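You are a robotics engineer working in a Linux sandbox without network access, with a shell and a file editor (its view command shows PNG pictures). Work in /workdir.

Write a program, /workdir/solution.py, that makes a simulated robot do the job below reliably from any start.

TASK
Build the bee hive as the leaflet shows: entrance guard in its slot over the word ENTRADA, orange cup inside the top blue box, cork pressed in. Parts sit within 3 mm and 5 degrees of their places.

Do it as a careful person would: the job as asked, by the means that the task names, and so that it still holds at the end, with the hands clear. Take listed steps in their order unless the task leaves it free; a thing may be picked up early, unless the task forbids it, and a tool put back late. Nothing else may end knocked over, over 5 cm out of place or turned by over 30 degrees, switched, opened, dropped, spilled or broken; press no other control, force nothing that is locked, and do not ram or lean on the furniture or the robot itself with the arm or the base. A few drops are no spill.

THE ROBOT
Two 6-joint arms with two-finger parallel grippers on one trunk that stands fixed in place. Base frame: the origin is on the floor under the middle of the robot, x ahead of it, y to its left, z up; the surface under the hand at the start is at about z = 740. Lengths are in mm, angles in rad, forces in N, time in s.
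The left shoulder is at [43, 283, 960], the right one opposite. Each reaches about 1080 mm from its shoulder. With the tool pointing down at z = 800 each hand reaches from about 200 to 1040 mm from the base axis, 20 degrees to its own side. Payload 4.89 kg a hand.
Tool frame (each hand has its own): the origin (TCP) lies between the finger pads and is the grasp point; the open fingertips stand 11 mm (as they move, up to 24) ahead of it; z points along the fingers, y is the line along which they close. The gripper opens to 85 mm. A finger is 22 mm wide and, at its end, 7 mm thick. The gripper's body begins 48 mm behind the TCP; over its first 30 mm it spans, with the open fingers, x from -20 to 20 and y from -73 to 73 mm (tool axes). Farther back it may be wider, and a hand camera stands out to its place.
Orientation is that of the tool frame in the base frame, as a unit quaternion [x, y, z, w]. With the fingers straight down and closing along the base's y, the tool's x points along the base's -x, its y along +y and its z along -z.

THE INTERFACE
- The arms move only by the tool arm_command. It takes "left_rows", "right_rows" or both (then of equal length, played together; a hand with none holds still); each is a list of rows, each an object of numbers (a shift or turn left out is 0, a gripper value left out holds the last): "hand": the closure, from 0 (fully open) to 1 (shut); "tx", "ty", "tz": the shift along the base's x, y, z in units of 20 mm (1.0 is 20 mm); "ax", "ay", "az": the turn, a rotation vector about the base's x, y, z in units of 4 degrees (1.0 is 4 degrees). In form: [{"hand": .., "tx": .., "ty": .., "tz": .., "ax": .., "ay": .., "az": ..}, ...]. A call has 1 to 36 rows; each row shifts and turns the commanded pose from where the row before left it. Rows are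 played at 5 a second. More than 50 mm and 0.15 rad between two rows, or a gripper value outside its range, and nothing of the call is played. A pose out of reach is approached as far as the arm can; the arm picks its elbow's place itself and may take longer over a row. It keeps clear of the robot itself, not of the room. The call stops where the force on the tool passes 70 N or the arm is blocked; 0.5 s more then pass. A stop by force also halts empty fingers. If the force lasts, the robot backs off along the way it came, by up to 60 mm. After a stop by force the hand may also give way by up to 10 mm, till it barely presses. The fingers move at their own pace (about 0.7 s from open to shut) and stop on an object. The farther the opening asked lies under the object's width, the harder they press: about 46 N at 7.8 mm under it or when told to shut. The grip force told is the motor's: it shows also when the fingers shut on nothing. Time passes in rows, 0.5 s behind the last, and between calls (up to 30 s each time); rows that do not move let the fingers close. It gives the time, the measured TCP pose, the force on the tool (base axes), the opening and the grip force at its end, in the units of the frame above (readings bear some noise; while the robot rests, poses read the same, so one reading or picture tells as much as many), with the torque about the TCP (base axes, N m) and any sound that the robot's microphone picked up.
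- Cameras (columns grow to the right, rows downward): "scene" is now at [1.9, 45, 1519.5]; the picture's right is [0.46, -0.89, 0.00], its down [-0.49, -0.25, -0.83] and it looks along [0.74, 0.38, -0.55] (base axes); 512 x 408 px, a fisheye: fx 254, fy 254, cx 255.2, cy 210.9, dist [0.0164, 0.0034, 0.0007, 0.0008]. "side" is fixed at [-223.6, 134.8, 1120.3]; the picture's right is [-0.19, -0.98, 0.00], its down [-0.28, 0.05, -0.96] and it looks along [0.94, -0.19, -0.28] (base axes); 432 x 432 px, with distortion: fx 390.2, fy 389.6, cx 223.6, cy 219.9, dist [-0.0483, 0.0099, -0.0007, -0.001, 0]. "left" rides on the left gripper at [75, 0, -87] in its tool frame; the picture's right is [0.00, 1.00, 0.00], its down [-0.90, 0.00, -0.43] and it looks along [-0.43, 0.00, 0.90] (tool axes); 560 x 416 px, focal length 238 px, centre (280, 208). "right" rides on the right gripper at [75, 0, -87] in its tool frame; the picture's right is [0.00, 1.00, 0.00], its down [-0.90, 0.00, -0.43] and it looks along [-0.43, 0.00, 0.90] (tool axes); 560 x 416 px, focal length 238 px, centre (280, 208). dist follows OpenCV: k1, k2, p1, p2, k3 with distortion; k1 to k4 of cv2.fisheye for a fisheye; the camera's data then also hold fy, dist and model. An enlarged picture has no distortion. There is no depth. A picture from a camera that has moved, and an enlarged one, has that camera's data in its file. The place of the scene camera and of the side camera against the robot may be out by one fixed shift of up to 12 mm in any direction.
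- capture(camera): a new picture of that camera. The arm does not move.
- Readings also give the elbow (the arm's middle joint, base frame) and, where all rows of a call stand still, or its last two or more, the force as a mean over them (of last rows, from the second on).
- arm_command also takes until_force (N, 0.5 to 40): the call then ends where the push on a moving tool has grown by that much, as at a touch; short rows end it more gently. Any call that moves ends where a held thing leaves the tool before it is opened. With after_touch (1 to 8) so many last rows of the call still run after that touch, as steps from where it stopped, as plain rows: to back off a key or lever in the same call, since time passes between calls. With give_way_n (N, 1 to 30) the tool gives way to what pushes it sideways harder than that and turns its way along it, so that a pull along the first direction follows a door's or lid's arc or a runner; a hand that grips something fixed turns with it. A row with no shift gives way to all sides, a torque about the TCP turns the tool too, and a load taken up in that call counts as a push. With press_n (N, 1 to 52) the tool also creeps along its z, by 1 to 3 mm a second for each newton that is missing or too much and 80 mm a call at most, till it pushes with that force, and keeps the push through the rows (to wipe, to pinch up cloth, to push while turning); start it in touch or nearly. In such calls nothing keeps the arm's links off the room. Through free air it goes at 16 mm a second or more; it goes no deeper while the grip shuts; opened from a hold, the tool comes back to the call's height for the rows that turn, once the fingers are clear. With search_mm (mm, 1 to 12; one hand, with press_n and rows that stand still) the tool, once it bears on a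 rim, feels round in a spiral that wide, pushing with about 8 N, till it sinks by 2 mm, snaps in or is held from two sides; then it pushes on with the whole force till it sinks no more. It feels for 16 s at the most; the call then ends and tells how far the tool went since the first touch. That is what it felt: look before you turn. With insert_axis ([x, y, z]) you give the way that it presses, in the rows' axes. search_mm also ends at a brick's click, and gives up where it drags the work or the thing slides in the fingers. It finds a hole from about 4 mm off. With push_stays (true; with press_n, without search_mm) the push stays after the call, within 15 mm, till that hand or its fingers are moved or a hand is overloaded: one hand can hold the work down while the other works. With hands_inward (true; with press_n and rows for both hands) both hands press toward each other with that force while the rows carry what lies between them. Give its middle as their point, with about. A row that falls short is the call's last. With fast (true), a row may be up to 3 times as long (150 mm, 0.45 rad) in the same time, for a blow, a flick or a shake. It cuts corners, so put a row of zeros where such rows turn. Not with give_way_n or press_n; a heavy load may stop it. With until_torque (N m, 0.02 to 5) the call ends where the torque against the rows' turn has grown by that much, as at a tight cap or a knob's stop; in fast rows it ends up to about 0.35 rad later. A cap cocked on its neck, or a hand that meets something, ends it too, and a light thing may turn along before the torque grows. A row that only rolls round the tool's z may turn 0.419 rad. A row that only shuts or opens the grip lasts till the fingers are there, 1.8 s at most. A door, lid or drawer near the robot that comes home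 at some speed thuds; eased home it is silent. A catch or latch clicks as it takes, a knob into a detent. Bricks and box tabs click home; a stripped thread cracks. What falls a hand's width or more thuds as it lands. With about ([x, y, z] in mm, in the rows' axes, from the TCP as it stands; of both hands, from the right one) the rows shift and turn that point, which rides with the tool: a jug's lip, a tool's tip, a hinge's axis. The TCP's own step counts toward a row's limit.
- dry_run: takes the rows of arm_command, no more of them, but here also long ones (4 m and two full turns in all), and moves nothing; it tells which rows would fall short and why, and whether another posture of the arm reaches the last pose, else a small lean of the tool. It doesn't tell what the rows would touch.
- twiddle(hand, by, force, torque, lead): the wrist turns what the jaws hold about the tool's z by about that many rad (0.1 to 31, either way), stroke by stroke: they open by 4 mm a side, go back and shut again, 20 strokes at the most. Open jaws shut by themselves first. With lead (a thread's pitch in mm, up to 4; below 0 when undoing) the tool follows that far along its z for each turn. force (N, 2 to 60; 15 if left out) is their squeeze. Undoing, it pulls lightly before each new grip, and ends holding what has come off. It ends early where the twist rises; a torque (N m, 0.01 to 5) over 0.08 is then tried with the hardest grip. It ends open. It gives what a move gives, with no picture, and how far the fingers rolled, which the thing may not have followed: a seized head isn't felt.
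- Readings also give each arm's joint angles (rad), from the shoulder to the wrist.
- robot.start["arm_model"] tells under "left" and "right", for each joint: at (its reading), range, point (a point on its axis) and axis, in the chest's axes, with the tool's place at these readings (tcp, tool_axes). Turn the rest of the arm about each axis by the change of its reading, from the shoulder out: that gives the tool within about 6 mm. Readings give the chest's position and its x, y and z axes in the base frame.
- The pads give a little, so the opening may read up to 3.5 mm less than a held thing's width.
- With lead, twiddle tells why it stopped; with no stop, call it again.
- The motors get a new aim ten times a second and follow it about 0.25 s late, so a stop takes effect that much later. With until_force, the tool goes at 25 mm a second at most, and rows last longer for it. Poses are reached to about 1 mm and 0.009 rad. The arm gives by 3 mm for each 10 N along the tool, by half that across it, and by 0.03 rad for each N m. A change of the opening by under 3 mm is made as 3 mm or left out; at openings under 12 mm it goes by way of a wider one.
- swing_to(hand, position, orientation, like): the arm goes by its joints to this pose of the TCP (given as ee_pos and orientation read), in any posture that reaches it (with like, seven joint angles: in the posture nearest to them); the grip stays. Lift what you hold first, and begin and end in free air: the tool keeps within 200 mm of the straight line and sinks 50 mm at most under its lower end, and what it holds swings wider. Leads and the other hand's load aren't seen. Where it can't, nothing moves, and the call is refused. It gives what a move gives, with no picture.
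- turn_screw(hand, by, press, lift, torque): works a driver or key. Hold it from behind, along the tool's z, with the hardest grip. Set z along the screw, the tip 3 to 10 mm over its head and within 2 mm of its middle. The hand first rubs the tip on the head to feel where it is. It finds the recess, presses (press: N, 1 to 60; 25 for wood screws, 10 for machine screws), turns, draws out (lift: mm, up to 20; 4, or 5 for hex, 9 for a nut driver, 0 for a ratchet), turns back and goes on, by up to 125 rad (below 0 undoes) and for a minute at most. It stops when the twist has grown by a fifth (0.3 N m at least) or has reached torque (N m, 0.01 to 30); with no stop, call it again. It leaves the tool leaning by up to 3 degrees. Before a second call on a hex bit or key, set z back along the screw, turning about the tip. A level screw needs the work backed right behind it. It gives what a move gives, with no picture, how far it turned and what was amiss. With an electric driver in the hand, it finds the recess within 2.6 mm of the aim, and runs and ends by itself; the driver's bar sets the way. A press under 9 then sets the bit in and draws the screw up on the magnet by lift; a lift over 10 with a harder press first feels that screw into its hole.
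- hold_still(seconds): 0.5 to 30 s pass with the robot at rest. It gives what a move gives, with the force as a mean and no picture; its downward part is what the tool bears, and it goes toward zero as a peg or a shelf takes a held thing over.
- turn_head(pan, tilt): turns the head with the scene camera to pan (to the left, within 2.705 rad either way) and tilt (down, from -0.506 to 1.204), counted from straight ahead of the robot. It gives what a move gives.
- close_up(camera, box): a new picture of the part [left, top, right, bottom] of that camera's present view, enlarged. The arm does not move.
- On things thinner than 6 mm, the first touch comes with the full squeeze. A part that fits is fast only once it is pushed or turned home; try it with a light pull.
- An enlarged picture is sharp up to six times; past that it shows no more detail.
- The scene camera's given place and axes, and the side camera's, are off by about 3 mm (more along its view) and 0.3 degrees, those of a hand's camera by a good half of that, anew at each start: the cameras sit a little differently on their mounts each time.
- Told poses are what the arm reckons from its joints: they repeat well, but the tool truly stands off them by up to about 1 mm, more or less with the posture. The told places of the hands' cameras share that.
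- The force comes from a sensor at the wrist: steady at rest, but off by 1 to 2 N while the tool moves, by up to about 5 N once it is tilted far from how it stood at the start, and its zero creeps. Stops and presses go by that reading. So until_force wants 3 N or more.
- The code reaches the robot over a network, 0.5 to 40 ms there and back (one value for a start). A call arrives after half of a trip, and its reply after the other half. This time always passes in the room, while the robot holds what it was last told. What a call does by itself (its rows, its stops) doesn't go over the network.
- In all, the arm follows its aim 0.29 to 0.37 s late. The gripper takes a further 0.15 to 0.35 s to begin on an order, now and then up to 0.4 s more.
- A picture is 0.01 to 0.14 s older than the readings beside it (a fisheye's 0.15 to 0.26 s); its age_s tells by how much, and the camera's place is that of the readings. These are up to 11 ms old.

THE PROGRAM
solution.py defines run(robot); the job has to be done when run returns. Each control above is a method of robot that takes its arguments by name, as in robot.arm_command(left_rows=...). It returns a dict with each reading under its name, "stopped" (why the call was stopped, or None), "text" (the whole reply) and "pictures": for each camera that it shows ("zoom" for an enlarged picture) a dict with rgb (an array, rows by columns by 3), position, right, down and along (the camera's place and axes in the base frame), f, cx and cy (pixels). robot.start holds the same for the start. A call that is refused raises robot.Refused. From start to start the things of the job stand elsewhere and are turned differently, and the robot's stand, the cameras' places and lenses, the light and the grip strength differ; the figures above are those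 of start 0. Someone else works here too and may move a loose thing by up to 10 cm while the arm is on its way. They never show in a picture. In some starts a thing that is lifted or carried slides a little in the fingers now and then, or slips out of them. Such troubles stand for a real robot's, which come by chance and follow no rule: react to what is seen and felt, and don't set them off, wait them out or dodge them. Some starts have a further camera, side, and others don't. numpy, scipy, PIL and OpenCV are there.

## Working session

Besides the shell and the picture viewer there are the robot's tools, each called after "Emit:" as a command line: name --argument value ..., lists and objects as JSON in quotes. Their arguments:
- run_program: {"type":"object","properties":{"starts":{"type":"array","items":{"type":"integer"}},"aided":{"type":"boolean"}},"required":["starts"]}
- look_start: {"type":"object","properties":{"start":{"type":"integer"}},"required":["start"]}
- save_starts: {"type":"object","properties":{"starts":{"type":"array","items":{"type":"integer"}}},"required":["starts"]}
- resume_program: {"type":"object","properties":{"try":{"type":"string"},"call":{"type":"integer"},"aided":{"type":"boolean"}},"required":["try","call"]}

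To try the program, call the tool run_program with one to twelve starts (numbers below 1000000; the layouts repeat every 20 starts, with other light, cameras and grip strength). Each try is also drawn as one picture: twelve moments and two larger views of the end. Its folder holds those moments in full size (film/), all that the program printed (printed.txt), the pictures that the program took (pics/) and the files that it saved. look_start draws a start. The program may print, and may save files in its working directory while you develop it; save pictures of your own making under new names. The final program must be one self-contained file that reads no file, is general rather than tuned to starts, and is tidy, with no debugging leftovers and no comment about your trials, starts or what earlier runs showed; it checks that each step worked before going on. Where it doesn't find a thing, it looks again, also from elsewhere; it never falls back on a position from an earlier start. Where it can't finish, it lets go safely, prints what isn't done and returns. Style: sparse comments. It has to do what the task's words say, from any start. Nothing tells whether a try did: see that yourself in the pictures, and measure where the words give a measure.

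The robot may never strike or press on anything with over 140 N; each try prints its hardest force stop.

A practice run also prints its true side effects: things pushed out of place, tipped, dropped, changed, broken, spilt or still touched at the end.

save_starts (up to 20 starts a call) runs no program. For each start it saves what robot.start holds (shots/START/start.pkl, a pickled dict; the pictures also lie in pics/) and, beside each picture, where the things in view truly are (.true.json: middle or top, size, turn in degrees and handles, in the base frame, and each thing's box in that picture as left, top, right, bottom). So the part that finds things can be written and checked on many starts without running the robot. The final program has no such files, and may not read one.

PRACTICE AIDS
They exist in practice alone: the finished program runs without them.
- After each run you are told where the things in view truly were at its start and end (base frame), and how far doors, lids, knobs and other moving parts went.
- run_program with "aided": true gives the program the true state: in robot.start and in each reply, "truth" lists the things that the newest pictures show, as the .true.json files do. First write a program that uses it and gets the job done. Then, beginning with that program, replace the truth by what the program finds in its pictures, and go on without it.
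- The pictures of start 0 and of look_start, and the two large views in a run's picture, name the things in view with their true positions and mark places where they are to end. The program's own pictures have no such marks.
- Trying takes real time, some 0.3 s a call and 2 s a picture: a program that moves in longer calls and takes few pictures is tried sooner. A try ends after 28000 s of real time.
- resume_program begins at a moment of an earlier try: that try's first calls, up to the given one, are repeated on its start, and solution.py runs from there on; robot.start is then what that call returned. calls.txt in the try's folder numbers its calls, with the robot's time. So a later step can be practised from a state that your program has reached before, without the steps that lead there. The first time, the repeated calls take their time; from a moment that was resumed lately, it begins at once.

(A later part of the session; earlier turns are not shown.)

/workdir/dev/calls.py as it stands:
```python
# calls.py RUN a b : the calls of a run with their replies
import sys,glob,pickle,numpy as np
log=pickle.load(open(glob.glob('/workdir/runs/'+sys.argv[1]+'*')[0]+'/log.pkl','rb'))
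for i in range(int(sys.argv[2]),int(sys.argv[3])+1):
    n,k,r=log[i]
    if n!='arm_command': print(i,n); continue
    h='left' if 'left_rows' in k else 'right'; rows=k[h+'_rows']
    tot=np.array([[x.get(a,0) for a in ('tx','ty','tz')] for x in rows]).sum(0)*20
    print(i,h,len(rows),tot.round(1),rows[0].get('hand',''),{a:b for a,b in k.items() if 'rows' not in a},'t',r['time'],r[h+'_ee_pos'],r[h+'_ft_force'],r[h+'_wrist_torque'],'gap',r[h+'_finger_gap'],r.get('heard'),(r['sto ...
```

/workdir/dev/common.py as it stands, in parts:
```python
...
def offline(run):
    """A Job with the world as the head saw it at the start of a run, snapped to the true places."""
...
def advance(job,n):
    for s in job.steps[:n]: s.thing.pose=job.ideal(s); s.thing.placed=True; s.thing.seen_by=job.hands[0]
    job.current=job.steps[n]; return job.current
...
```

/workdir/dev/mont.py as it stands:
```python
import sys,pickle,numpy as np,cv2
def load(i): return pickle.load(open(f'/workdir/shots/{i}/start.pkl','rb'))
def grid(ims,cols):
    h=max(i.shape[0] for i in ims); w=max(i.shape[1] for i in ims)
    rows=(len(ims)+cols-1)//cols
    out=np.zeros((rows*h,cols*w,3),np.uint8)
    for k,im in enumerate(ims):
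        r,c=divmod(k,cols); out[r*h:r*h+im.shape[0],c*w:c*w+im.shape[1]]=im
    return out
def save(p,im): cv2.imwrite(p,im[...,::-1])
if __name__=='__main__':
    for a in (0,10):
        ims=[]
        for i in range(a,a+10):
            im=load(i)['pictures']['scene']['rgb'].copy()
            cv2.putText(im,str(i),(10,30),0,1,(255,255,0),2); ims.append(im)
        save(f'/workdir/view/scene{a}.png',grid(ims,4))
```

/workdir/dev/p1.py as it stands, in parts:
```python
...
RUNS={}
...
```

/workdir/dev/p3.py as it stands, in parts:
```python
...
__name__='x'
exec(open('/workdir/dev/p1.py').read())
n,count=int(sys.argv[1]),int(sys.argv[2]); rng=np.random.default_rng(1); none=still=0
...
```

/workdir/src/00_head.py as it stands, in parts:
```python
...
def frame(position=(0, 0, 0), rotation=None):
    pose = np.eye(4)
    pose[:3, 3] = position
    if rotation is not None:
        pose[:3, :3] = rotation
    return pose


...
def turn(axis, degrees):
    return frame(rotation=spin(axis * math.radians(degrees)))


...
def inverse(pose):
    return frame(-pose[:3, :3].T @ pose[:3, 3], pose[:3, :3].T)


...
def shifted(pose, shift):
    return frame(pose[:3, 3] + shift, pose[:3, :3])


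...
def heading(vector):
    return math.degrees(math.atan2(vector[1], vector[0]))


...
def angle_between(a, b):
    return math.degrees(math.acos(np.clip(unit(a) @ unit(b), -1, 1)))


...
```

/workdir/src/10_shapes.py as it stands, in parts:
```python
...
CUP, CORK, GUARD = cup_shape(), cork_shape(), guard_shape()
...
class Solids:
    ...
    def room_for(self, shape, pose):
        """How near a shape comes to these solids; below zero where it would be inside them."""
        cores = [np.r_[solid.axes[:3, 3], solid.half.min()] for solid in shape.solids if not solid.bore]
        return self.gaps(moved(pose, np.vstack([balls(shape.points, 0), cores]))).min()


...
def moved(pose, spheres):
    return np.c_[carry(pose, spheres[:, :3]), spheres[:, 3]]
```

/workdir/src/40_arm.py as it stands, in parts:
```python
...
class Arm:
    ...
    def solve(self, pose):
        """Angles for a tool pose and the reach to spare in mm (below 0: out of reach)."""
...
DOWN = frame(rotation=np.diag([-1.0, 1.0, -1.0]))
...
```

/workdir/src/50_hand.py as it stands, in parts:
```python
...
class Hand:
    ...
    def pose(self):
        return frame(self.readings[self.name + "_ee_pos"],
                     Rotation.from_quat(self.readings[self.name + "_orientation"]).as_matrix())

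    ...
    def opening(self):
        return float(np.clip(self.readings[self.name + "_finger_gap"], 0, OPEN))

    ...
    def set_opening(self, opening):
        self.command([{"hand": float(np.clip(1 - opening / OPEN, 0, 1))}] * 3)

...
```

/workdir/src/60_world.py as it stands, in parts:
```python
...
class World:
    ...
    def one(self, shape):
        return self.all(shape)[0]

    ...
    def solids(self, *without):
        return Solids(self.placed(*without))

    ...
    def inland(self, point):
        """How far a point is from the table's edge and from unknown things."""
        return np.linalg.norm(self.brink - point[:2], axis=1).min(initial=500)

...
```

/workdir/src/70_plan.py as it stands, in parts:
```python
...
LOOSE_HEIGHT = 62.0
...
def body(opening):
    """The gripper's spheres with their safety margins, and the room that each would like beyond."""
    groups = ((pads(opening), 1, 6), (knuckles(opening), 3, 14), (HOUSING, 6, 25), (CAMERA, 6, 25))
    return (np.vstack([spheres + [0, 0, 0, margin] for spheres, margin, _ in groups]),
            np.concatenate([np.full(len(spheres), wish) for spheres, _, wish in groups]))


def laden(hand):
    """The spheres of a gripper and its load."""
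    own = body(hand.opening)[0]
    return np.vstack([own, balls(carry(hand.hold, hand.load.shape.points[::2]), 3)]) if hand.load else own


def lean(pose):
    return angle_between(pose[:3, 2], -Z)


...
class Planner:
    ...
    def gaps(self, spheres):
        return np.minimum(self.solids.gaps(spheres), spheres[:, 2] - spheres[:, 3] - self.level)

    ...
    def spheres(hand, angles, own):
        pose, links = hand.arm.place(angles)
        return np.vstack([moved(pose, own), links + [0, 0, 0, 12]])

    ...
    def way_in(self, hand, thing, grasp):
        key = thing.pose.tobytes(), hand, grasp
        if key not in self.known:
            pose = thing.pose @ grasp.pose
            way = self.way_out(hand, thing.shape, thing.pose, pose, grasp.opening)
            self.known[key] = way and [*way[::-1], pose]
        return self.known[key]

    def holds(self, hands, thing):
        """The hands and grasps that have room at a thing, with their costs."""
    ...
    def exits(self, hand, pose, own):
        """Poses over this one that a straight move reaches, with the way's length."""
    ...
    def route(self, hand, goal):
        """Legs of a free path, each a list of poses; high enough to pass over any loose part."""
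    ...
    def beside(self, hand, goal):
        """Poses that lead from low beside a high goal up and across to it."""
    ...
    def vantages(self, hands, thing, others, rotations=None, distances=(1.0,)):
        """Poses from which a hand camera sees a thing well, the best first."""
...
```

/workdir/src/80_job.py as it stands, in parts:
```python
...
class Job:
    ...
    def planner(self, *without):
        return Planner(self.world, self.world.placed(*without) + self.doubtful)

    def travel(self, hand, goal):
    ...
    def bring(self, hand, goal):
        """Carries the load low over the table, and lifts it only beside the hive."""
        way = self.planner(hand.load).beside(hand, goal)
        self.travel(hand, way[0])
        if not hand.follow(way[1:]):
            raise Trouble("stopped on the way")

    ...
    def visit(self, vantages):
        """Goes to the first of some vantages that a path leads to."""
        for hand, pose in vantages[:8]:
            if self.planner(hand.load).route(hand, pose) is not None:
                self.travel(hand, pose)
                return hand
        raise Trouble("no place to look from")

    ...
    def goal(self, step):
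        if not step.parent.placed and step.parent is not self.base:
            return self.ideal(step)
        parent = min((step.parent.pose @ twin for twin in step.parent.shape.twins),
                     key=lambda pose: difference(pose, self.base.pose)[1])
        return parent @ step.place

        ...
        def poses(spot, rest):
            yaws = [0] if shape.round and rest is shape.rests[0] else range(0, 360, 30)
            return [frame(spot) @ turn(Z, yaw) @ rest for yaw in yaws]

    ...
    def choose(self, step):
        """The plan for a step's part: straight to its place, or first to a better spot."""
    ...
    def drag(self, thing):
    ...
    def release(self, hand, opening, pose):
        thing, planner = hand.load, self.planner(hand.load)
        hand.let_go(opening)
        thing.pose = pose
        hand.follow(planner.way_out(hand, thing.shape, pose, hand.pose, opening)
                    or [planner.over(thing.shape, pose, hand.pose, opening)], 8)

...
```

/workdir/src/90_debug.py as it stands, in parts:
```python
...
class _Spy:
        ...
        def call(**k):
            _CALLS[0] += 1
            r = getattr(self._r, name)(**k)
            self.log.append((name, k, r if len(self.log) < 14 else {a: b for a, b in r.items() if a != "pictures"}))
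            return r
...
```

```bash
cd /workdir && cat src/90_debug.py; cat dev/p1.py; cat dev/snaps.py; ls runs/026_start1013; grep -n "STOP\|TROUBLE" runs/026_start101[0-9]/trace.txt | cut -c1-250
```

```text
import pickle as _pk, time as _time
_N, _VIEWS, _JOB = [0], [], []
_prepare = Job.prepare
Job.prepare = lambda self: (_JOB.append(self), _prepare(self))[1]
_T0 = _time.process_time()


def trace(*args, view=None, axes=None):
    out, fit = [], None
    for a in args:
        if isinstance(a, Fit):
            fit = a
            out.append(f"[{np.round(a.pose[:3, 3], 1).tolist()} yaw {heading(a.pose[:3, 0]):.1f} tilt {angle_between(a.pose[:3, 2], Z):.1f} e{a.edge:.2f} c{a.colour:.2f} s{a.in_sight:.2f} m{a.merit:.0f}" + (f" r{a.rails:.0f}]" if a.shape is YELLOW else "]"))
        elif isinstance(a, Plan):
            g = a.grasp.pose
            out.append(f"[{a.hand.name} cost {a.cost:.1f} later {a.later} drop {a.drop} place lean {lean(a.goal @ g):.0f} cam {heading((a.goal @ g)[:3, 0]):.0f} at {np.round(a.goal[:3, 3]).tolist()}]")
            plan = a
        elif isinstance(a, np.ndarray) and a.shape == (4, 4):
            if fit is not None:
                R = np.eye(3) if axes is None else axes
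                d = R.T @ (carry(fit.pose, fit.shape.middle) - carry(a, fit.shape.middle))
                w = R.T @ np.degrees(turn_vector(fit.pose[:3, :3] @ a[:3, :3].T))
                out.append(f"d{np.round(d, 1).tolist()} w{np.round(w, 1).tolist()}")
            else:
                out.append(f"from {np.round(a[:3, 3]).tolist()}" + (f" lean {lean(a @ plan.grasp.pose):.0f}" if args[0] == "plan" and args[2] else ""))
        elif isinstance(a, (np.ndarray, list)):
            out.append(str(np.round(np.array(a, float), 2).tolist()))
        elif isinstance(a, float):
            out.append(f"{a:.2f}")
        else:
            out.append(str(a))
    tag = ""
    if view is not None and fit is not None:
        v = view
        _VIEWS.append((args[0], fit.shape.name, dict(pose=v.pose, f=v.f, centre=v.centre, spheres=v.spheres, brown=v.brown, rgb=v.rgb, tool=getattr(v, "tool", None),
                                                      world=[(t.pose, t.placed, t.lost, t.fallen) for t in _JOB[0].world.things] if _JOB else None), fit.pose))
    if view is not None and fit is not None and _SAVE:
        _N[0] += 1
        tag = f"#{_N[0]} "
        im = np.clip(view.image, 0, 255).astype(np.uint8)
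        for u in view.edges(fit.shape, fit.pose, Solids([]))[1]:
            cv2.circle(im, tuple(int(k * 8) for k in u), 7, (255, 0, 255), -1, cv2.LINE_AA, 3)
        cv2.putText(im, f"{_N[0]} {args[0]} {args[1]}", (3, 30), 0, 0.5, (255, 255, 0), 1)
        cv2.imwrite(f"f{_N[0]:03d}.jpg", im[..., ::-1])
    line = f"{tag}" + " ".join(out)
    if _SAVE:
        with open("trace.txt", "a") as f:
            f.write(f"c{_CALLS[0]} {_time.process_time() - _T0:.0f}s {line}\n")
    elif _LOUD:
        print(line)


_SAVE, _LOUD, _CALLS = False, False, [0]
_run = run


class _Spy:
    def __init__(self, robot):
        self._r, self.start, self.Refused, self.log = robot, robot.start, robot.Refused, [("start", {}, robot.start)]

    def __getattr__(self, name):
        def call(**k):
            _CALLS[0] += 1
            r = getattr(self._r, name)(**k)
            self.log.append((name, k, r if len(self.log) < 14 else {a: b for a, b in r.items() if a != "pictures"}))
            return r
        return call


def run(robot):
    global _SAVE
    _SAVE = True
    spy = _Spy(robot)
    try:
        _run(spy)
    finally:
        _pk.dump(spy.log, open("log.pkl", "wb"))
        _pk.dump(_VIEWS, open("views.pkl", "wb"))
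        import resource
        trace("peak MB", resource.getrusage(0).ru_maxrss // 1024)


# practice only: let go of parts on purpose, to exercise the recovery
_DROPS = {}
_bring, _follow = Job.bring, Hand.follow


def _test_bring(self, hand, goal):
    if "random" in _DROPS:
        rng = np.random.default_rng(int(self.robot.start["pictures"]["left"]["rgb"].sum()))
        share, high = _DROPS.pop("random")
        for s in (YELLOW, GUARD, GREEN, BLUE, CUP, LID, CORK):
            if rng.random() < share:
                _DROPS[s.name] = [float(rng.uniform(0.4, 2)) if rng.random() < high else -float(rng.uniform(0.2, 1))]
    left = _DROPS.get("scatter", {})
    if left.get(hand.load.shape.name):
        left[hand.load.shape.name] -= 1
        rng = np.random.default_rng(int(self.robot.start["pictures"]["left"]["rgb"].sum()) + _CALLS[0])
        planner, shape = self.planner(hand.load), hand.load.shape
        for _ in range(200):
            spot = self.base.pose[:3, 3] + (rng.uniform(-110, 90), rng.uniform(-260, 260), 0)
            pose = goal @ hand.hold
            pose = shifted(pose, spot - carry(pose, shape.middle))
            pose = shifted(pose, Z * (self.world.level + rng.uniform(72, 100) - shape.lowest(pose)))
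            tool = pose @ inverse(hand.hold)
            near = planner.solids.room_for(shape, shifted(pose, -65 * Z))
            if (-8 < near < 20 and planner.solids.room_for(shape, pose) > 12 and planner.strain(hand, tool, hand.width + 5) < 8
                    and planner.route(hand, tool) is not None):
                self.travel(hand, tool)
                hand.set_opening(hand.width + 5)
                trace("DROP", shape.name, carry(pose, shape.middle))
                raise Trouble("let go on purpose")
    todo = _DROPS.get(hand.load.shape.name)
    if todo:
        where = todo.pop(0)
        way = self.planner(hand.load).beside(hand, goal)
        if where < 0 or len(way) == 1:
            legs = self.planner(hand.load).route(hand, way[0])
            poses = [p for leg in legs for p in leg]
            hand.follow(poses[:max(1, round(len(poses) * (-where if where < 0 else 0.5 + where / 4)))])
        else:
            self.travel(hand, way[0])
            hand.follow([between(way[0], way[1], where)] if where <= 1 else [way[1], between(way[1], way[2], where - 1)])
        hand.set_opening(hand.width + 5)
        trace("DROP", hand.load.shape.name, where, carry(hand.pose @ hand.hold, hand.load.shape.middle))
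        raise Trouble("let go on purpose")
    _bring(self, hand, goal)


Job.bring = _test_bring
_attempt = Job.attempt


def _test_attempt(self, step):
    _attempt(self, step)
    if _DROPS and step is self.current and step.tries > 2 and getattr(step, "free", 0) < 8:
        step.free = getattr(step, "free", 0) + 1
        step.tries -= 1


Job.attempt = _test_attempt
# nominal plans for every layout
exec(open('/workdir/dev/common.py').read())
RUNS={}
for d in sorted(glob.glob('/workdir/runs/0[12]*')):
    import os
    if os.path.exists(d+'/log.pkl') and d.split('/')[-1][:3]>='012': RUNS[int(d.split('start')[1])%20]=d.split('/')[-1]
def show(plan,thing):
    if plan is None: return 'NONE'
    g=plan.grasp
    return f"{plan.hand.name[0]} c{plan.cost:.1f} w{g.width:.0f} lean{lean(thing.pose@g.pose):.0f}/{lean(plan.goal@g.pose):.0f}"+(f" STAGE later {plan.later:.1f}" if plan.later is not None else '')
if __name__=='__main__':
  print(sorted(RUNS))
  for L in sorted(RUNS):
    if len(sys.argv)>1 and str(L) not in sys.argv[1].split(','): continue
    job=offline(RUNS[L]); out=[]; t0=time.time()
    for n in (1,5,7):
        s=job.steps[n]; job.current=job.steps[0]; out.append('LA '+s.thing.shape.name+' '+show(job.choose(s),s.thing))
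    for n in (0,2,3,4,6):
        s=advance(job,n); out.append(s.thing.shape.name[:3]+' '+show(job.choose(s),s.thing))
    print(L,f'{time.time()-t0:.0f}s',' | '.join(out),flush=True)
import sys,glob,pickle,os,numpy as np
for d in sorted(glob.glob('/workdir/runs/0[12]*')):
    if not os.path.exists(d+'/log.pkl') or d.split('/')[-1][:3]<'014': continue
    log=pickle.load(open(d+'/log.pkl','rb')); out=[]
    for i,(n,k,r) in enumerate(log):
        if n!='arm_command': continue
        h='left' if 'left_rows' in k else 'right'
        if k.get('press_n',0)>=20:
            out.append(f"{k['press_n']}{'*' if r.get('heard') and 'snap' in str(r['heard']) else ''}:{r[h+'_ee_pos'][2]-(970 if k['press_n']==25 else 988):.1f}/{r[h+'_ft_force'][2]:.0f}")
        elif r.get('heard') and 'thud' not in str(r['heard']): out.append(f"[{i} {r['heard']}]")
    print(d.split('/')[-1][:13],' '.join(out[:12]))
calls.txt
f001.jpg
f002.jpg
f003.jpg
f004.jpg
f005.jpg
f006.jpg
f007.jpg
f008.jpg
f009.jpg
f010.jpg
f011.jpg
f012.jpg
f013.jpg
f014.jpg
f015.jpg
f016.jpg
f017.jpg
f018.jpg
f019.jpg
f020.jpg
f021.jpg
f022.jpg
f023.jpg
f024.jpg
f025.jpg
f026.jpg
f027.jpg
f028.jpg
f029.jpg
f030.jpg
f031.jpg
f032.jpg
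f033.jpg
f034.jpg
f035.jpg
f036.jpg
f037.jpg
f038.jpg
f039.jpg
f040.jpg
f041.jpg
f042.jpg
f043.jpg
f044.jpg
f045.jpg
f046.jpg
f047.jpg
f048.jpg
f049.jpg
f050.jpg
f051.jpg
f052.jpg
f053.jpg
f054.jpg
f055.jpg
f056.jpg
f057.jpg
f058.jpg
f059.jpg
f060.jpg
f061.jpg
f062.jpg
f063.jpg
f064.jpg
f065.jpg
f066.jpg
f067.jpg
f068.jpg
f069.jpg
f070.jpg
f071.jpg
film
film.png
log.pkl
pics
printed.txt
solution.py
trace.txt
views.pkl
runs/026_start1013/trace.txt:113:c180 44s STOP right stopped in row 10 (right hand): the held thing left the tool; the commanded pose is now the measured one [-0.1, -0.2, -0.2] [822.2, -47.6, 983.0] 353.60
runs/026_start1013/trace.txt:114:c180 44s TROUBLE cup stopped on the way
runs/026_start1013/trace.txt:118:c187 47s TROUBLE cup no free path
runs/026_start1013/trace.txt:120:c187 48s TROUBLE cup no free path
runs/026_start1013/trace.txt:122:c187 50s TROUBLE cup no free path
runs/026_start1013/trace.txt:124:c187 52s TROUBLE cup no free path
runs/026_start1013/trace.txt:126:c187 53s TROUBLE cup no free path
runs/026_start1013/trace.txt:128:c187 55s TROUBLE cup no free path
runs/026_start1013/trace.txt:130:c187 57s TROUBLE cup no free path
runs/026_start1017/trace.txt:126:c216 41s STOP right stopped in row 4 (right hand): the held thing left the tool; the commanded pose is now the measured one [0.0, 0.0, -0.9] [858.4, -441.4, 810.4] 402.90
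runs/026_start1017/trace.txt:127:c216 41s TROUBLE lid it did not come up
runs/026_start1017/trace.txt:146:c256 44s STOP left stopped in row 14 (left hand): the held thing left the tool; the commanded pose is now the measured one [0.1, 0.1, 0.4] [855.9, 104.2, 998.2] 470.40
runs/026_start1017/trace.txt:147:c256 44s TROUBLE cork stopped on the way
```

```bash
cd /workdir && cat dev/common.py; cat dev/t7.py; cat dev/ed.py
```

```text
import sys,glob,pickle,json,time
sys.path.insert(0,'/workdir/dev')
for _f in sorted(glob.glob('/workdir/src/[0-9]*.py')): exec(compile(open(_f).read(),_f,'exec'))
from tri import loadpic
from mont import grid,save
TS={'entrance guard':GUARD,'brood box':YELLOW,'upper brood box':GREEN,'honey super':BLUE,'feeder cup':CUP,'hive lid':LID,'vent cork':CORK,'parts block':BLOCK,'leaflet':LEAFLET}
def true_pose(t):
    s=TS[t['name']]; c=np.array(t['centre']); R=turn(Z,t['yaw'])
    if s is GUARD: return frame(c)@R@turn(X,t['tilt'])@frame((0,8,-22))
    if s is YELLOW: return frame(c)@R@frame((0,4,-26))
    return frame(c)@R@turn(X,t['tilt'])@frame(-s.middle)
def draw(view,fits,others=None):
    im=np.clip(view.image,0,255).astype(np.uint8).copy()
    for f in fits:
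        s,P=(f.shape,f.pose) if hasattr(f,'pose') else f
        _,px,_,_,_=view.edges(s,P,others or Solids([]))
        for u in px: cv2.circle(im,tuple(int(a*8) for a in u),7,(0,255,255),-1,cv2.LINE_AA,3)
    return im
def load_views(d):
    out=[]
    for a,b,v,p in pickle.load(open(d+'/views.pkl','rb')):
        P=v['pose']; pic=dict(rgb=v['rgb'],f=v['f'],cx=v['centre'][0]+.5,cy=v['centre'][1]+.5,position=P[:3,3],right=P[:3,0],down=P[:3,1],along=P[:3,2])
        w=View(pic,spheres=v['spheres']).balance(v['brown']); w.tool=v['tool']; w.world=v.get('world'); out.append((a,b,w,p))
    return out
def chip(v,shape,p,size=380,text='',rad=None,others=None):
    c=v.project(carry(p,shape.middle)); r=v.scale(carry(p,shape.middle))*(rad or 1.3*shape.radius)
    M=np.array([[2*r/size,0,c[0]-r],[0,2*r/size,c[1]-r]])
    im=cv2.warpAffine(v.rgb,M,(size,size),flags=cv2.INTER_CUBIC|cv2.WARP_INVERSE_MAP)
    for u in v.edges(shape,p,others or Solids([]))[1]:
        cv2.circle(im,tuple(int(k*8) for k in (u-c+r)*size/2/r),8,(255,0,255),-1,cv2.LINE_AA,3)
    cv2.putText(im,text,(3,15),0,.5,(255,255,0),1); return im[...,::-1]
def fit_dims(make,dims,groups,sig=1.0,zfix=None,iters=6):
    """groups: list of (pose,[views],slack6,others)"""
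    names=list(dims); x=np.array([dims[k] for k in names],float); x0=x.copy(); poses=[g[0] for g in groups]; tot=np.zeros((len(groups),6))
    for it in range(iters):
        s=make(**dict(zip(names,x))); alts=[make(**dict(zip(names,x+0.02*np.eye(len(x))[i]))) for i in range(len(x))]
        n=len(x)+6*len(groups); H=np.zeros((n,n)); b=np.zeros(n); rs=[]
        for gi,(g,P) in enumerate(zip(groups,poses)):
            for v in g[1]:
                eye=carry(inverse(P),v.eye); pts,tan,tags=s.outline(eye)
                ok=~Solids([(s,LEVEL)]).hide(pts,eye); W=carry(P,pts); ok&=v.shows(W,g[3])
                px=v.project(W[ok]); nr=unit(v.project(W[ok]+0.1*tan[ok]@P[:3,:3].T)-px)[:,::-1]*[1,-1]
                sc=v.scale(P[:3,3]); wd=max(1.0,sc*(0.8 if it<2 else 0.4))
                off,wt=v.steps_near(px,nr,2*wd+1); tr=wt*np.exp(-(off/wd)**2/2); m=tr.sum(1)+1e-9; r=(tr*off).sum(1)/m; w=m/(m+.25)/max(0.7,.2*sc)**2
                J=np.zeros((ok.sum(),n))
                for i,a in enumerate(alts): J[:,i]=((v.project(carry(P,a.outline(eye)[0][ok]))-px)*nr).sum(1)/0.02
                for i in range(6):
                    D=frame(0.02*np.eye(3)[i]) if i<3 else turn(np.eye(3)[i-3],0.02)
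                    J[:,len(x)+6*gi+i]=((v.project(carry(P@D,pts[ok]))-px)*nr).sum(1)/0.02
                H+=(J.T*w)@J; b+=(J.T*w)@r; rs.append(np.sqrt(np.average(r**2,weights=w))/sc)
        pr=np.r_[np.full(len(x),sig),np.concatenate([g[2] for g in groups])]**-2.
        d=np.linalg.solve(H+np.diag(pr),b-pr*np.r_[x-x0,tot.ravel()]); x+=d[:len(x)]; tot+=d[len(x):].reshape(-1,6)
        poses=[P@frame(e[:3],spin(np.radians(e[3:]))) for P,e in zip(poses,d[len(x):].reshape(-1,6))]
    sd=np.sqrt(np.diag(np.linalg.inv(H+np.diag(pr))))
    print({k:(round(a,2),round(c,2)) for k,a,c in zip(names,x.tolist(),sd.tolist())}); print('rms',np.round(rs,2))
    for P in poses: print(np.round(P[:3,3],2),round(angle_between(P[:3,2],Z),2))
    return make(**dict(zip(names,x))),poses
def shot(s,cam):
    p=loadpic(f'/workdir/shots/{s}/pics/000_{cam}.png'); tr={}
    for c in ('scene','left','right','side'):
        try:
            for t in json.load(open(f'/workdir/shots/{s}/pics/000_{c}.true.json'))['things']:
                if t['name'] in TS: tr[(t['name'],tuple(t['centre']))]=t
        except FileNotFoundError: pass
    tool=camera_pose(p)@inverse(frame((75,0,-87),Rotation.from_matrix(np.c_[[0,1,0],[-.9,0,-.43],[-.43,0,.9]]).as_matrix()))
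    v=View(p,spheres=moved(tool,np.vstack([pads(85),knuckles(85),HOUSING[:11]]))); v.tool=tool; v.balance(v.table_colour(np.array([780,0,740.])))
    return v,[(TS[t['name']],true_pose(t)) for t in tr.values()]
SHOTS=[*range(20),*range(100,160)]
def offline(run):
    """A Job with the world as the head saw it at the start of a run, snapped to the true places."""
    import os
    d=glob.glob('/workdir/runs/'+run+'*')[0]; s=int(d.split('start')[1]); log=pickle.load(open(d+'/log.pkl','rb'))
    class R: start=log[0][2]; Refused=KeyError
    job=Job(R); w=job.world; cache=f'/workdir/view/world{s%20}.pkl'
    if not os.path.exists(cache):
        pics=[r['pictures']['zoom'] for n,k,r in log[:12] if n=='close_up' and k['camera']=='scene'][:3]
        V=[View(p) for p in pics]; b=V[0].table_colour(w.centre); V=[v.balance(b) for v in V]
        for t in w.things: w.find(t,V)
        w.map_table(V)
        truth=shot(s%20,'left')[1]; Y0=next(P for q,P in truth if q is YELLOW)
        w.move_base(shifted(job.base.pose,Y0[:3,3]-w.one(YELLOW).pose[:3,3]))
        job.base.pose=frame(np.r_[job.base.pose[:2,3],740])@turn(Z,heading(job.base.pose[:3,0]))
        for t in w.things:
            c=[P for q,P in truth if q is t.shape]
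            if c and t.shape is not LEAFLET: t.pose=min(c,key=lambda P:np.linalg.norm(P[:3,3]-t.pose[:3,3]))
        pickle.dump(([t.pose for t in w.things],[p for _,p in w.posts],w.ground,w.brink),open(cache,'wb'))
    poses,posts,w.ground,w.brink=pickle.load(open(cache,'rb')); w.posts=[(POST,p) for p in posts]
    for t,p in zip(w.things,poses): t.pose=p
    job.base.seen_by=job.hands[0]; return job
def advance(job,n):
    for s in job.steps[:n]: s.thing.pose=job.ideal(s); s.thing.placed=True; s.thing.seen_by=job.hands[0]
    job.current=job.steps[n]; return job.current
def topview(job,extra=()):
    im=np.full((700,1100,3),255,np.uint8); T=lambda p:(int(600-p[1]*.8),int(1000-p[0]*.8))
    for p in job.world.brink: cv2.circle(im,T(p),1,(150,150,150),-1)
    for _,p in job.world.posts: cv2.circle(im,T(p[:3,3]),3,(0,0,0),-1)
    for s,P in job.world.placed():
        for p in carry(P,s.points): cv2.circle(im,T(p),1,(200,0,0) if not s.small else (0,0,255),-1)
    for p in extra: cv2.circle(im,T(p),3,(0,180,0),-1)
    return im
# head survey on stored runs
exec(open('/workdir/dev/common.py').read())
from multiprocessing import Pool
def one(d):
    s=int(d.split('start')[1]); truth=shot(s%20,'left')[1]
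    if not glob.glob(d+'/log.pkl'): return ''
    log=pickle.load(open(d+'/log.pkl','rb'))
    pics=[r['pictures']['zoom'] for n,k,r in log[:12] if n=='close_up' and k['camera']=='scene'][:3]
    w=World(); V=[View(p) for p in pics]; b=V[0].table_colour(w.centre); V=[v.balance(b) for v in V]
    t0=time.time(); o=[]
    for t in w.things:
        w.find(t,V)
        c=[P for q,P in truth if q is t.shape]
        if t.shape in (BASE,LEAFLET):
            if t.pose is None: o.append(t.shape.name+' NONE')
            continue
        if t.pose is None: o.append(t.shape.name+' NONE'); continue
        if not c: continue
        e=min(misfit(t.shape,t.pose,P) for P in c)
        if e[0]>22 or e[1]>12: o.append(f'{t.shape.name} {e[0]:.0f}mm {e[1]:.0f}d')
    return f'{d[5:]} {b.round(2)} {time.time()-t0:.0f}s '+' | '.join(o)
D={int(d.split('start')[1]):d for d in sorted(glob.glob('runs/'+sys.argv[1]+'*')) if glob.glob(d+'/log.pkl')}
with Pool(2) as p: print(*p.map(one,list(D.values())),sep='\n')
def sub(f,*pairs):
    f='/workdir/src/'+f; s=open(f).read()
    for a,b in zip(pairs[::2],pairs[1::2]):
        assert s.count(a)==1,(s.count(a),a)
        s=s.replace(a,b)
    open(f,'w').write(s)
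def swap(f,start,end,new):
    f='/workdir/src/'+f; s=open(f).read(); a=s.index(start); b=s.index(end,a+1) if end else len(s)
    open(f,'w').write(s[:a]+new+s[b:])
```

```bash
cd /workdir && cat >> dev/common.py <<'EOF'
def restore(run,view=-1,call=-1):
    """A Job with the world of a traced view and the readings after a call."""
    d=glob.glob('/workdir/runs/'+run+'*')[0]; job=offline(run); log=pickle.load(open(d+'/log.pkl','rb'))
    V=pickle.load(open(d+'/views.pkl','rb'))
    for t,(p,placed,lost,fallen) in zip(job.world.things,V[view][2]['world']): t.pose,t.placed,t.lost,t.fallen=p,placed,lost,fallen
    for n,k,r in log[:call+1 if call>=0 else None]: job.readings.update({a:b for a,b in r.items() if a!='pictures'})
    for t in job.world.things: t.seen_by=job.hands[1]
    return job,V
EOF
cat > dev/q1.py <<'EOF'
exec(open('/workdir/dev/common.py').read())
job,V=restore('026_start1013',-1,187)
cup=job.world.one(CUP); cup.pose=V[-1][3]; cup.lost=False
step=job.steps[5]; job.current=step
print([ (t.shape.name,np.round(t.pose[:3,3])) for t in job.world.things if t.pose is not None])
plan=job.choose(step); print(plan.hand.name,plan.cost,plan.later,lean(plan.start),plan.start.round(2))
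hand=plan.hand; print(hand.pose.round(2),hand.opening, plan.grasp.opening)
P=job.planner(); own=laden(hand)
print('exits start',[e[0] for e in P.exits(hand,hand.pose,own)])
print('exits goal',[e[0] for e in P.exits(hand,plan.start,own)])
g=P.gaps(moved(plan.start,own)); print(g.min(), own[g.argmin()])
g=P.gaps(moved(plan.start,body(plan.grasp.opening)[0])); print(g.min())
print(P.route(hand,plan.start))
EOF
python3 dev/q1.py
```

```text
[('yellow box', array([735., -42., 764.])), ('green box', array([736., -40., 809.])), ('blue box', array([734., -41., 855.])), ('blue box', array([735., -41., 889.])), ('lid', array([ 753., -410.,  740.])), ('base', array([735., -40., 740.])), ('leaflet', array([1027.,  -27.,  740.])), ('parts block', array([785., 255., 740.])), ('cup', array([832., -51., 740.])), ('cork', array([690., 253., 740.])), ('guard', array([670., -41., 775.]))]
right 3.275650435907789 0.7822972216635509 14.987915858696798 [[ 8.4000e-01 -5.0000e-01 -2.2000e-01  8.3557e+02]
 [-4.8000e-01 -8.7000e-01  1.3000e-01 -5.3690e+01]
 [-2.6000e-01  0.0000e+00 -9.7000e-01  8.3113e+02]
 [ 0.0000e+00  0.0000e+00  0.0000e+00  1.0000e+00]]
[[ -0.    1.   -0.  823.2]
 [  1.   -0.   -0.  -83.2]
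 [ -0.   -0.   -1.  963.7]
 [  0.    0.    0.    1. ]] 50.7 51
exits start [0.0, 25, 55, 100, 200.0, 368.0, 496.0]
exits goal [0.0, 25, 55]
3.0209950205173044 [ -4.          47.35       -26.93409328  14.        ]
2.9587337819152637
None
```

```bash
cd /workdir && cat >> dev/q1.py <<'EOF'
for rise in (0,25,55,80,100,130,160):
    p=shifted(plan.start,rise*Z); a,sp=hand.arm.solve(p); S=P.spheres(hand,a,own); g=P.gaps(S)
    print(rise,round(sp,1),round(g.min(),1),S[g.argmin()].round(0))
t0=time.time(); print(P.route(hand,hand.park) is not None,time.time()-t0)
t0=time.time(); print(P.route(hand,plan.start) is not None,time.time()-t0)
H=job.planner(cup).holds(job.hands,cup)
for c,h,g in sorted(H,key=lambda h:h[0])[:12]:
    w=job.planner(cup).way_in(h,cup,g); t0=time.time()
    print(round(c,2),h.name,round(lean(cup.pose@g.pose)),round(heading((cup.pose@g.pose)[:3,0])),w is not None, w and P.route(h,w[0]) is not None,round(time.time()-t0,2))
EOF
python3 dev/q1.py | tail -22
```

```text
[[ -0.    1.   -0.  823.2]
 [  1.   -0.   -0.  -83.2]
 [ -0.   -0.   -1.  963.7]
 [  0.    0.    0.    1. ]] 50.7 51
exits start [0.0, 25, 55, 100, 200.0, 368.0, 496.0]
exits goal [0.0, 25, 55]
3.0209950205173044 [ -4.          47.35       -26.93409328  14.        ]
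2.9587337819152637
None
0 20.8 3.0 [815. -96. 858.  14.]
25 16.5 4.6 [815. -96. 883.  14.]
55 10.4 3.0 [815. -96. 913.  14.]
80 4.5 4.5 [815. -96. 938.  14.]
100 -0.8 7.6 [813. -79. 923.   8.]
130 -9.5 8.4 [802. -75. 943.   4.]
160 -19.2 31.0 [806. -84. 965.   4.]
True 0.07942891120910645
False 0.2431180477142334
3.09 right 15 -30 True False 0.24
4.27 right 15 -15 True False 0.24
4.8 right 30 -45 True False 0.2
5.45 right 15 0 False None 0.0
```

```bash
cd /workdir && nproc && free -g | head -2 && cat > dev/q2.py <<'EOF'
# small parts fallen round the hive: is there a plan, and can every leg of it be routed?
exec(open('/workdir/dev/p1.py').read().split("if __name__")[0])
from multiprocessing import Pool
def put(job,hand,pose,opening):
    job.readings[hand.name+'_ee_pos']=pose[:3,3].tolist(); job.readings[hand.name+'_orientation']=Rotation.from_matrix(pose[:3,:3]).as_quat().tolist()
    job.readings[hand.name+'_finger_gap']=opening
def fake(job):
    for h in job.hands:
        put(job,h,h.park,60)
        def follow(poses,step=40,h=h,**k):
            if len(poses): put(job,h,poses[-1],h.opening)
            return True
        h.follow=follow; h.set_opening=lambda o,h=h: put(job,h,h.pose,o)
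def one(seed):
    rng=np.random.default_rng(seed); L=sorted(RUNS)[seed%len(RUNS)]
    job=offline(RUNS[L]); fake(job); n=[5,7,5,7,1][rng.integers(5)]; step=advance(job,n); thing=step.thing; shape=thing.shape
    others=job.world.solids(thing)
    for _ in range(1000):
        a=rng.uniform(0,2*np.pi); r=rng.uniform(75,190); rest=shape.rests[rng.integers(len(shape.rests))]
        pose=frame(job.base.pose[:3,3]+[r*np.cos(a),r*np.sin(a),0])@turn(Z,rng.uniform(0,360))@rest
        if others.room_for(shape,shifted(pose,2*Z))>0.5 and job.world.inland(pose[:3,3])>30: break
    thing.pose=pose; thing.lost=False; thing.fallen=True
    tag=f"{seed} L{L} {shape.name} {np.round(pose[:3,3]-job.base.pose[:3,3]).tolist()} t{angle_between(pose[:3,2],Z):.0f}"
    t0=time.time(); story=[]
    try:
        for _ in range(6):
            what='choose'; plan=job.choose(step)
            if plan is None:
                found=job.planner(thing).drag(job.hands,thing)
                if not found: return tag,'NO PLAN',story,time.time()-t0
                hand,p,shift=found; what='to drag'; story.append('drag')
                over=job.planner(thing).over(shape,thing.pose,p,0)
                if hasattr(job,'reach'): job.reach(hand,over,0)
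                else: job.travel(hand,over); hand.set_opening(0)
                put(job,hand,shifted(over,shift),0 if hasattr(job,'reach') else 60); thing.pose=shifted(thing.pose,shift); what='look after drag'
                job.visit(job.planner(thing).vantages(job.hands,thing,job.world.placed(thing),distances=(210/(60+0.8*shape.radius),)))
                continue
            hand,g=plan.hand,plan.grasp; what='to start'
            if hasattr(job,'reach'): job.reach(hand,plan.start,g.opening)
            else: job.travel(hand,plan.start); hand.set_opening(g.opening)
            put(job,hand,shifted(thing.pose@g.pose,20*Z),g.width); hand.load,hand.width,hand.hold=thing,g.width,inverse(g.pose)
            if plan.later is None:
                what='bring'; job.bring(hand,shifted(plan.goal@g.pose,(step.over+16)*Z)); story.append('in')
                return tag,'ok',story,time.time()-t0
            what='to stage'; job.travel(hand,shifted(plan.goal,(LOOSE_HEIGHT+10)*Z)@g.pose); story.append('stage')
            put(job,hand,plan.goal@g.pose,g.opening); job.release(hand,g.opening,plan.goal)
        return tag,'LOOP',story,time.time()-t0
    except Trouble as e:
        return tag,f'FAIL {what}: {e}',story,time.time()-t0
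if __name__=='__main__':
    seeds=range(int(sys.argv[1]),int(sys.argv[2])) if len(sys.argv)>2 else [int(s) for s in sys.argv[1].split(',')]
    with Pool(2) as p: R=p.map(one,seeds,1)
    for r in R:
        if r[1]!='ok' or len(seeds)<30: print(*r[:3],f'{r[3]:.0f}s')
    print(collections.Counter(r[1] for r in R),'time mean',np.mean([r[3] for r in R]),'max',max(r[3] for r in R))
EOF
export OMP_NUM_THREADS=1 OPENBLAS_NUM_THREADS=1; time python3 dev/q2.py 0 160
```

```text
2
               total        used        free      shared  buff/cache   available
Mem:               3           0           3           0           0           3
Still running in the background as job /tmp/bash_jobs.1000/71e36775a1a5 (pid 24341).
```

```bash
cat /tmp/bash_jobs.1000/71e36775a1a5/stdout /tmp/bash_jobs.1000/71e36775a1a5/stderr
```

```text
2
               total        used        free      shared  buff/cache   available
Mem:               3           0           3           0           0           3
1 L1 cup [91.0, -16.0, 18.0] t90 NO PLAN [] 1s
8 L8 cork [111.0, -9.0, 0.0] t0 FAIL to start: no free path [] 2s
12 L12 cork [91.0, -32.0, 0.0] t0 FAIL to start: no free path [] 2s
25 L5 cup [100.0, 0.0, 0.0] t0 NO PLAN [] 1s
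46 L6 cup [94.0, 50.0, 26.0] t180 FAIL to stage: no free path [] 20s
63 L3 cup [98.0, -18.0, 18.0] t90 NO PLAN [] 1s
84 L4 cork [131.0, -95.0, 28.0] t180 FAIL to start: no free path [] 16s
92 L12 cup [91.0, 46.0, 18.0] t90 FAIL to start: no free path [] 27s
98 L18 cork [95.0, 73.0, 12.0] t90 FAIL to start: no free path [] 3s
100 L0 cork [149.0, -12.0, 12.0] t90 FAIL to start: no free path [] 3s
105 L5 cork [87.0, -19.0, 12.0] t90 NO PLAN [] 1s
118 L18 cork [99.0, -41.0, 28.0] t180 FAIL to start: no free path [] 21s
120 L0 cork [97.0, 36.0, 28.0] t180 FAIL to start: no free path ['drag'] 14s
126 L6 cork [77.0, -30.0, 0.0] t0 FAIL to drag: no free path ['drag'] 2s
139 L19 cup [81.0, -26.0, 0.0] t0 NO PLAN [] 1s
141 L1 cork [75.0, -1.0, 28.0] t180 NO PLAN [] 1s
144 L4 cork [102.0, 40.0, 28.0] t180 NO PLAN [] 1s
Counter({'ok': 143, 'FAIL to start: no free path': 8, 'NO PLAN': 7, 'FAIL to stage: no free path': 1, 'FAIL to drag: no free path': 1}) time mean 14.283170275390148 max 75.21728110313416

real	19m14.165s
user	37m29.413s
sys	0m1.159s
```

```bash
cd /workdir && cp -r src backup/src_026 && cat > dev/q3.py <<'EOF'
exec(open('/workdir/dev/common.py').read())
job,V=restore('026_start1013',68,178)
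print(V[68][:2])
cup=job.world.one(CUP); cup.pose=V[68][3]; hand=job.hands[1]; hand.load=cup; hand.width=36; hand.hold=inverse(V[68][2].tool)@cup.pose
step=job.steps[5]
goal=frame([735,-41,894+29])@frame(rotation=(turn(Z,-134)@DOWN)[:3,:3]); goal=shifted(goal,Z*(hand.pose[2,3]-cup.pose[2,3]))
P=job.planner(cup); way=P.beside(hand,goal); print([w[:3,3].round() for w in way], hand.pose[:3,3], heading(hand.pose[:3,0]))
for leg in P.route(hand,way[0]): print([p[:3,3].round().tolist() for p in leg])
EOF
python3 dev/q3.py; python3 dev/calls.py 026_start1013 177 183
```

```text
('held', 'cup')
177 right 4 [ 0.  0. 20.]  {} t 349.2 [867.5, -61.0, 792.3] [-0.4, 0.3, -0.4] [-0.05, -0.04, 0.01] gap 35.5 None 
178 close_up
179 right 4 [  0.   0. 160.]  {} t 351.2 [866.7, -60.5, 951.6] [-0.2, 0.0, -0.7] [0.01, -0.01, 0.02] gap 35.5 None 
180 right 22 [-131.4   20.4   59.5]  {} t 353.6 [822.2, -47.6, 983.0] [-0.1, -0.2, -0.2] [0.04, -0.01, 0.0] gap 32.9 thud stopped in row 10 (right hand): the held thing left the tool
181 right 3 [0 0 0] 0.4 {} t 355.1 [822.2, -47.6, 983.0] [0.0, 0.1, -0.1] [0.01, 0.0, 0.01] gap 50.7 None 
182 right 1 [0. 0. 0.]  {} t 355.9 [822.2, -47.6, 983.1] [0.1, -0.2, -0.1] [0.04, 0.01, 0.0] gap 50.7 None 
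183 right 36 [  0.8 -34.7   4.6]  {} t 364.1 [822.3, -83.3, 986.9] [-0.3, 0.0, 0.1] [-0.02, -0.02, 0.01] gap 50.7 None Traceback (most recent call last):
  File "/workdir/dev/q3.py", line 4, in <module>
    cup=job.world.one(CUP); cup.pose=V[68][3]; hand=job.hands[1]; hand.load=cup; hand.width=36; hand.hold=inverse(V[68][2].tool)@cup.pose
                                                                                                                  ^^^^^^^^^^^^^
AttributeError: 'dict' object has no attribute 'tool'
```

```bash
cd /workdir && sed -i "s/V\[68\]\[2\].tool/V[68][2]['tool']/" dev/q3.py && python3 dev/q3.py
```

```text
('held', 'cup')
[array([735., -41., 956.])] [867.5 -61.  792.3] -42.964127274122866
[[868.0, -61.0, 952.0]]
[[862.0, -59.0, 957.0], [857.0, -57.0, 961.0], [851.0, -55.0, 965.0], [846.0, -53.0, 969.0], [839.0, -52.0, 973.0], [833.0, -50.0, 976.0], [826.0, -49.0, 980.0], [820.0, -47.0, 983.0], [813.0, -46.0, 987.0], [805.0, -45.0, 990.0], [798.0, -44.0, 993.0], [790.0, -43.0, 996.0], [782.0, -43.0, 999.0], [774.0, -42.0, 1001.0], [766.0, -42.0, 1004.0], [757.0, -41.0, 1006.0], [748.0, -41.0, 1008.0], [740.0, -41.0, 1010.0], [735.0, -41.0, 1011.0]]
[[735.0, -41.0, 956.0]]
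```

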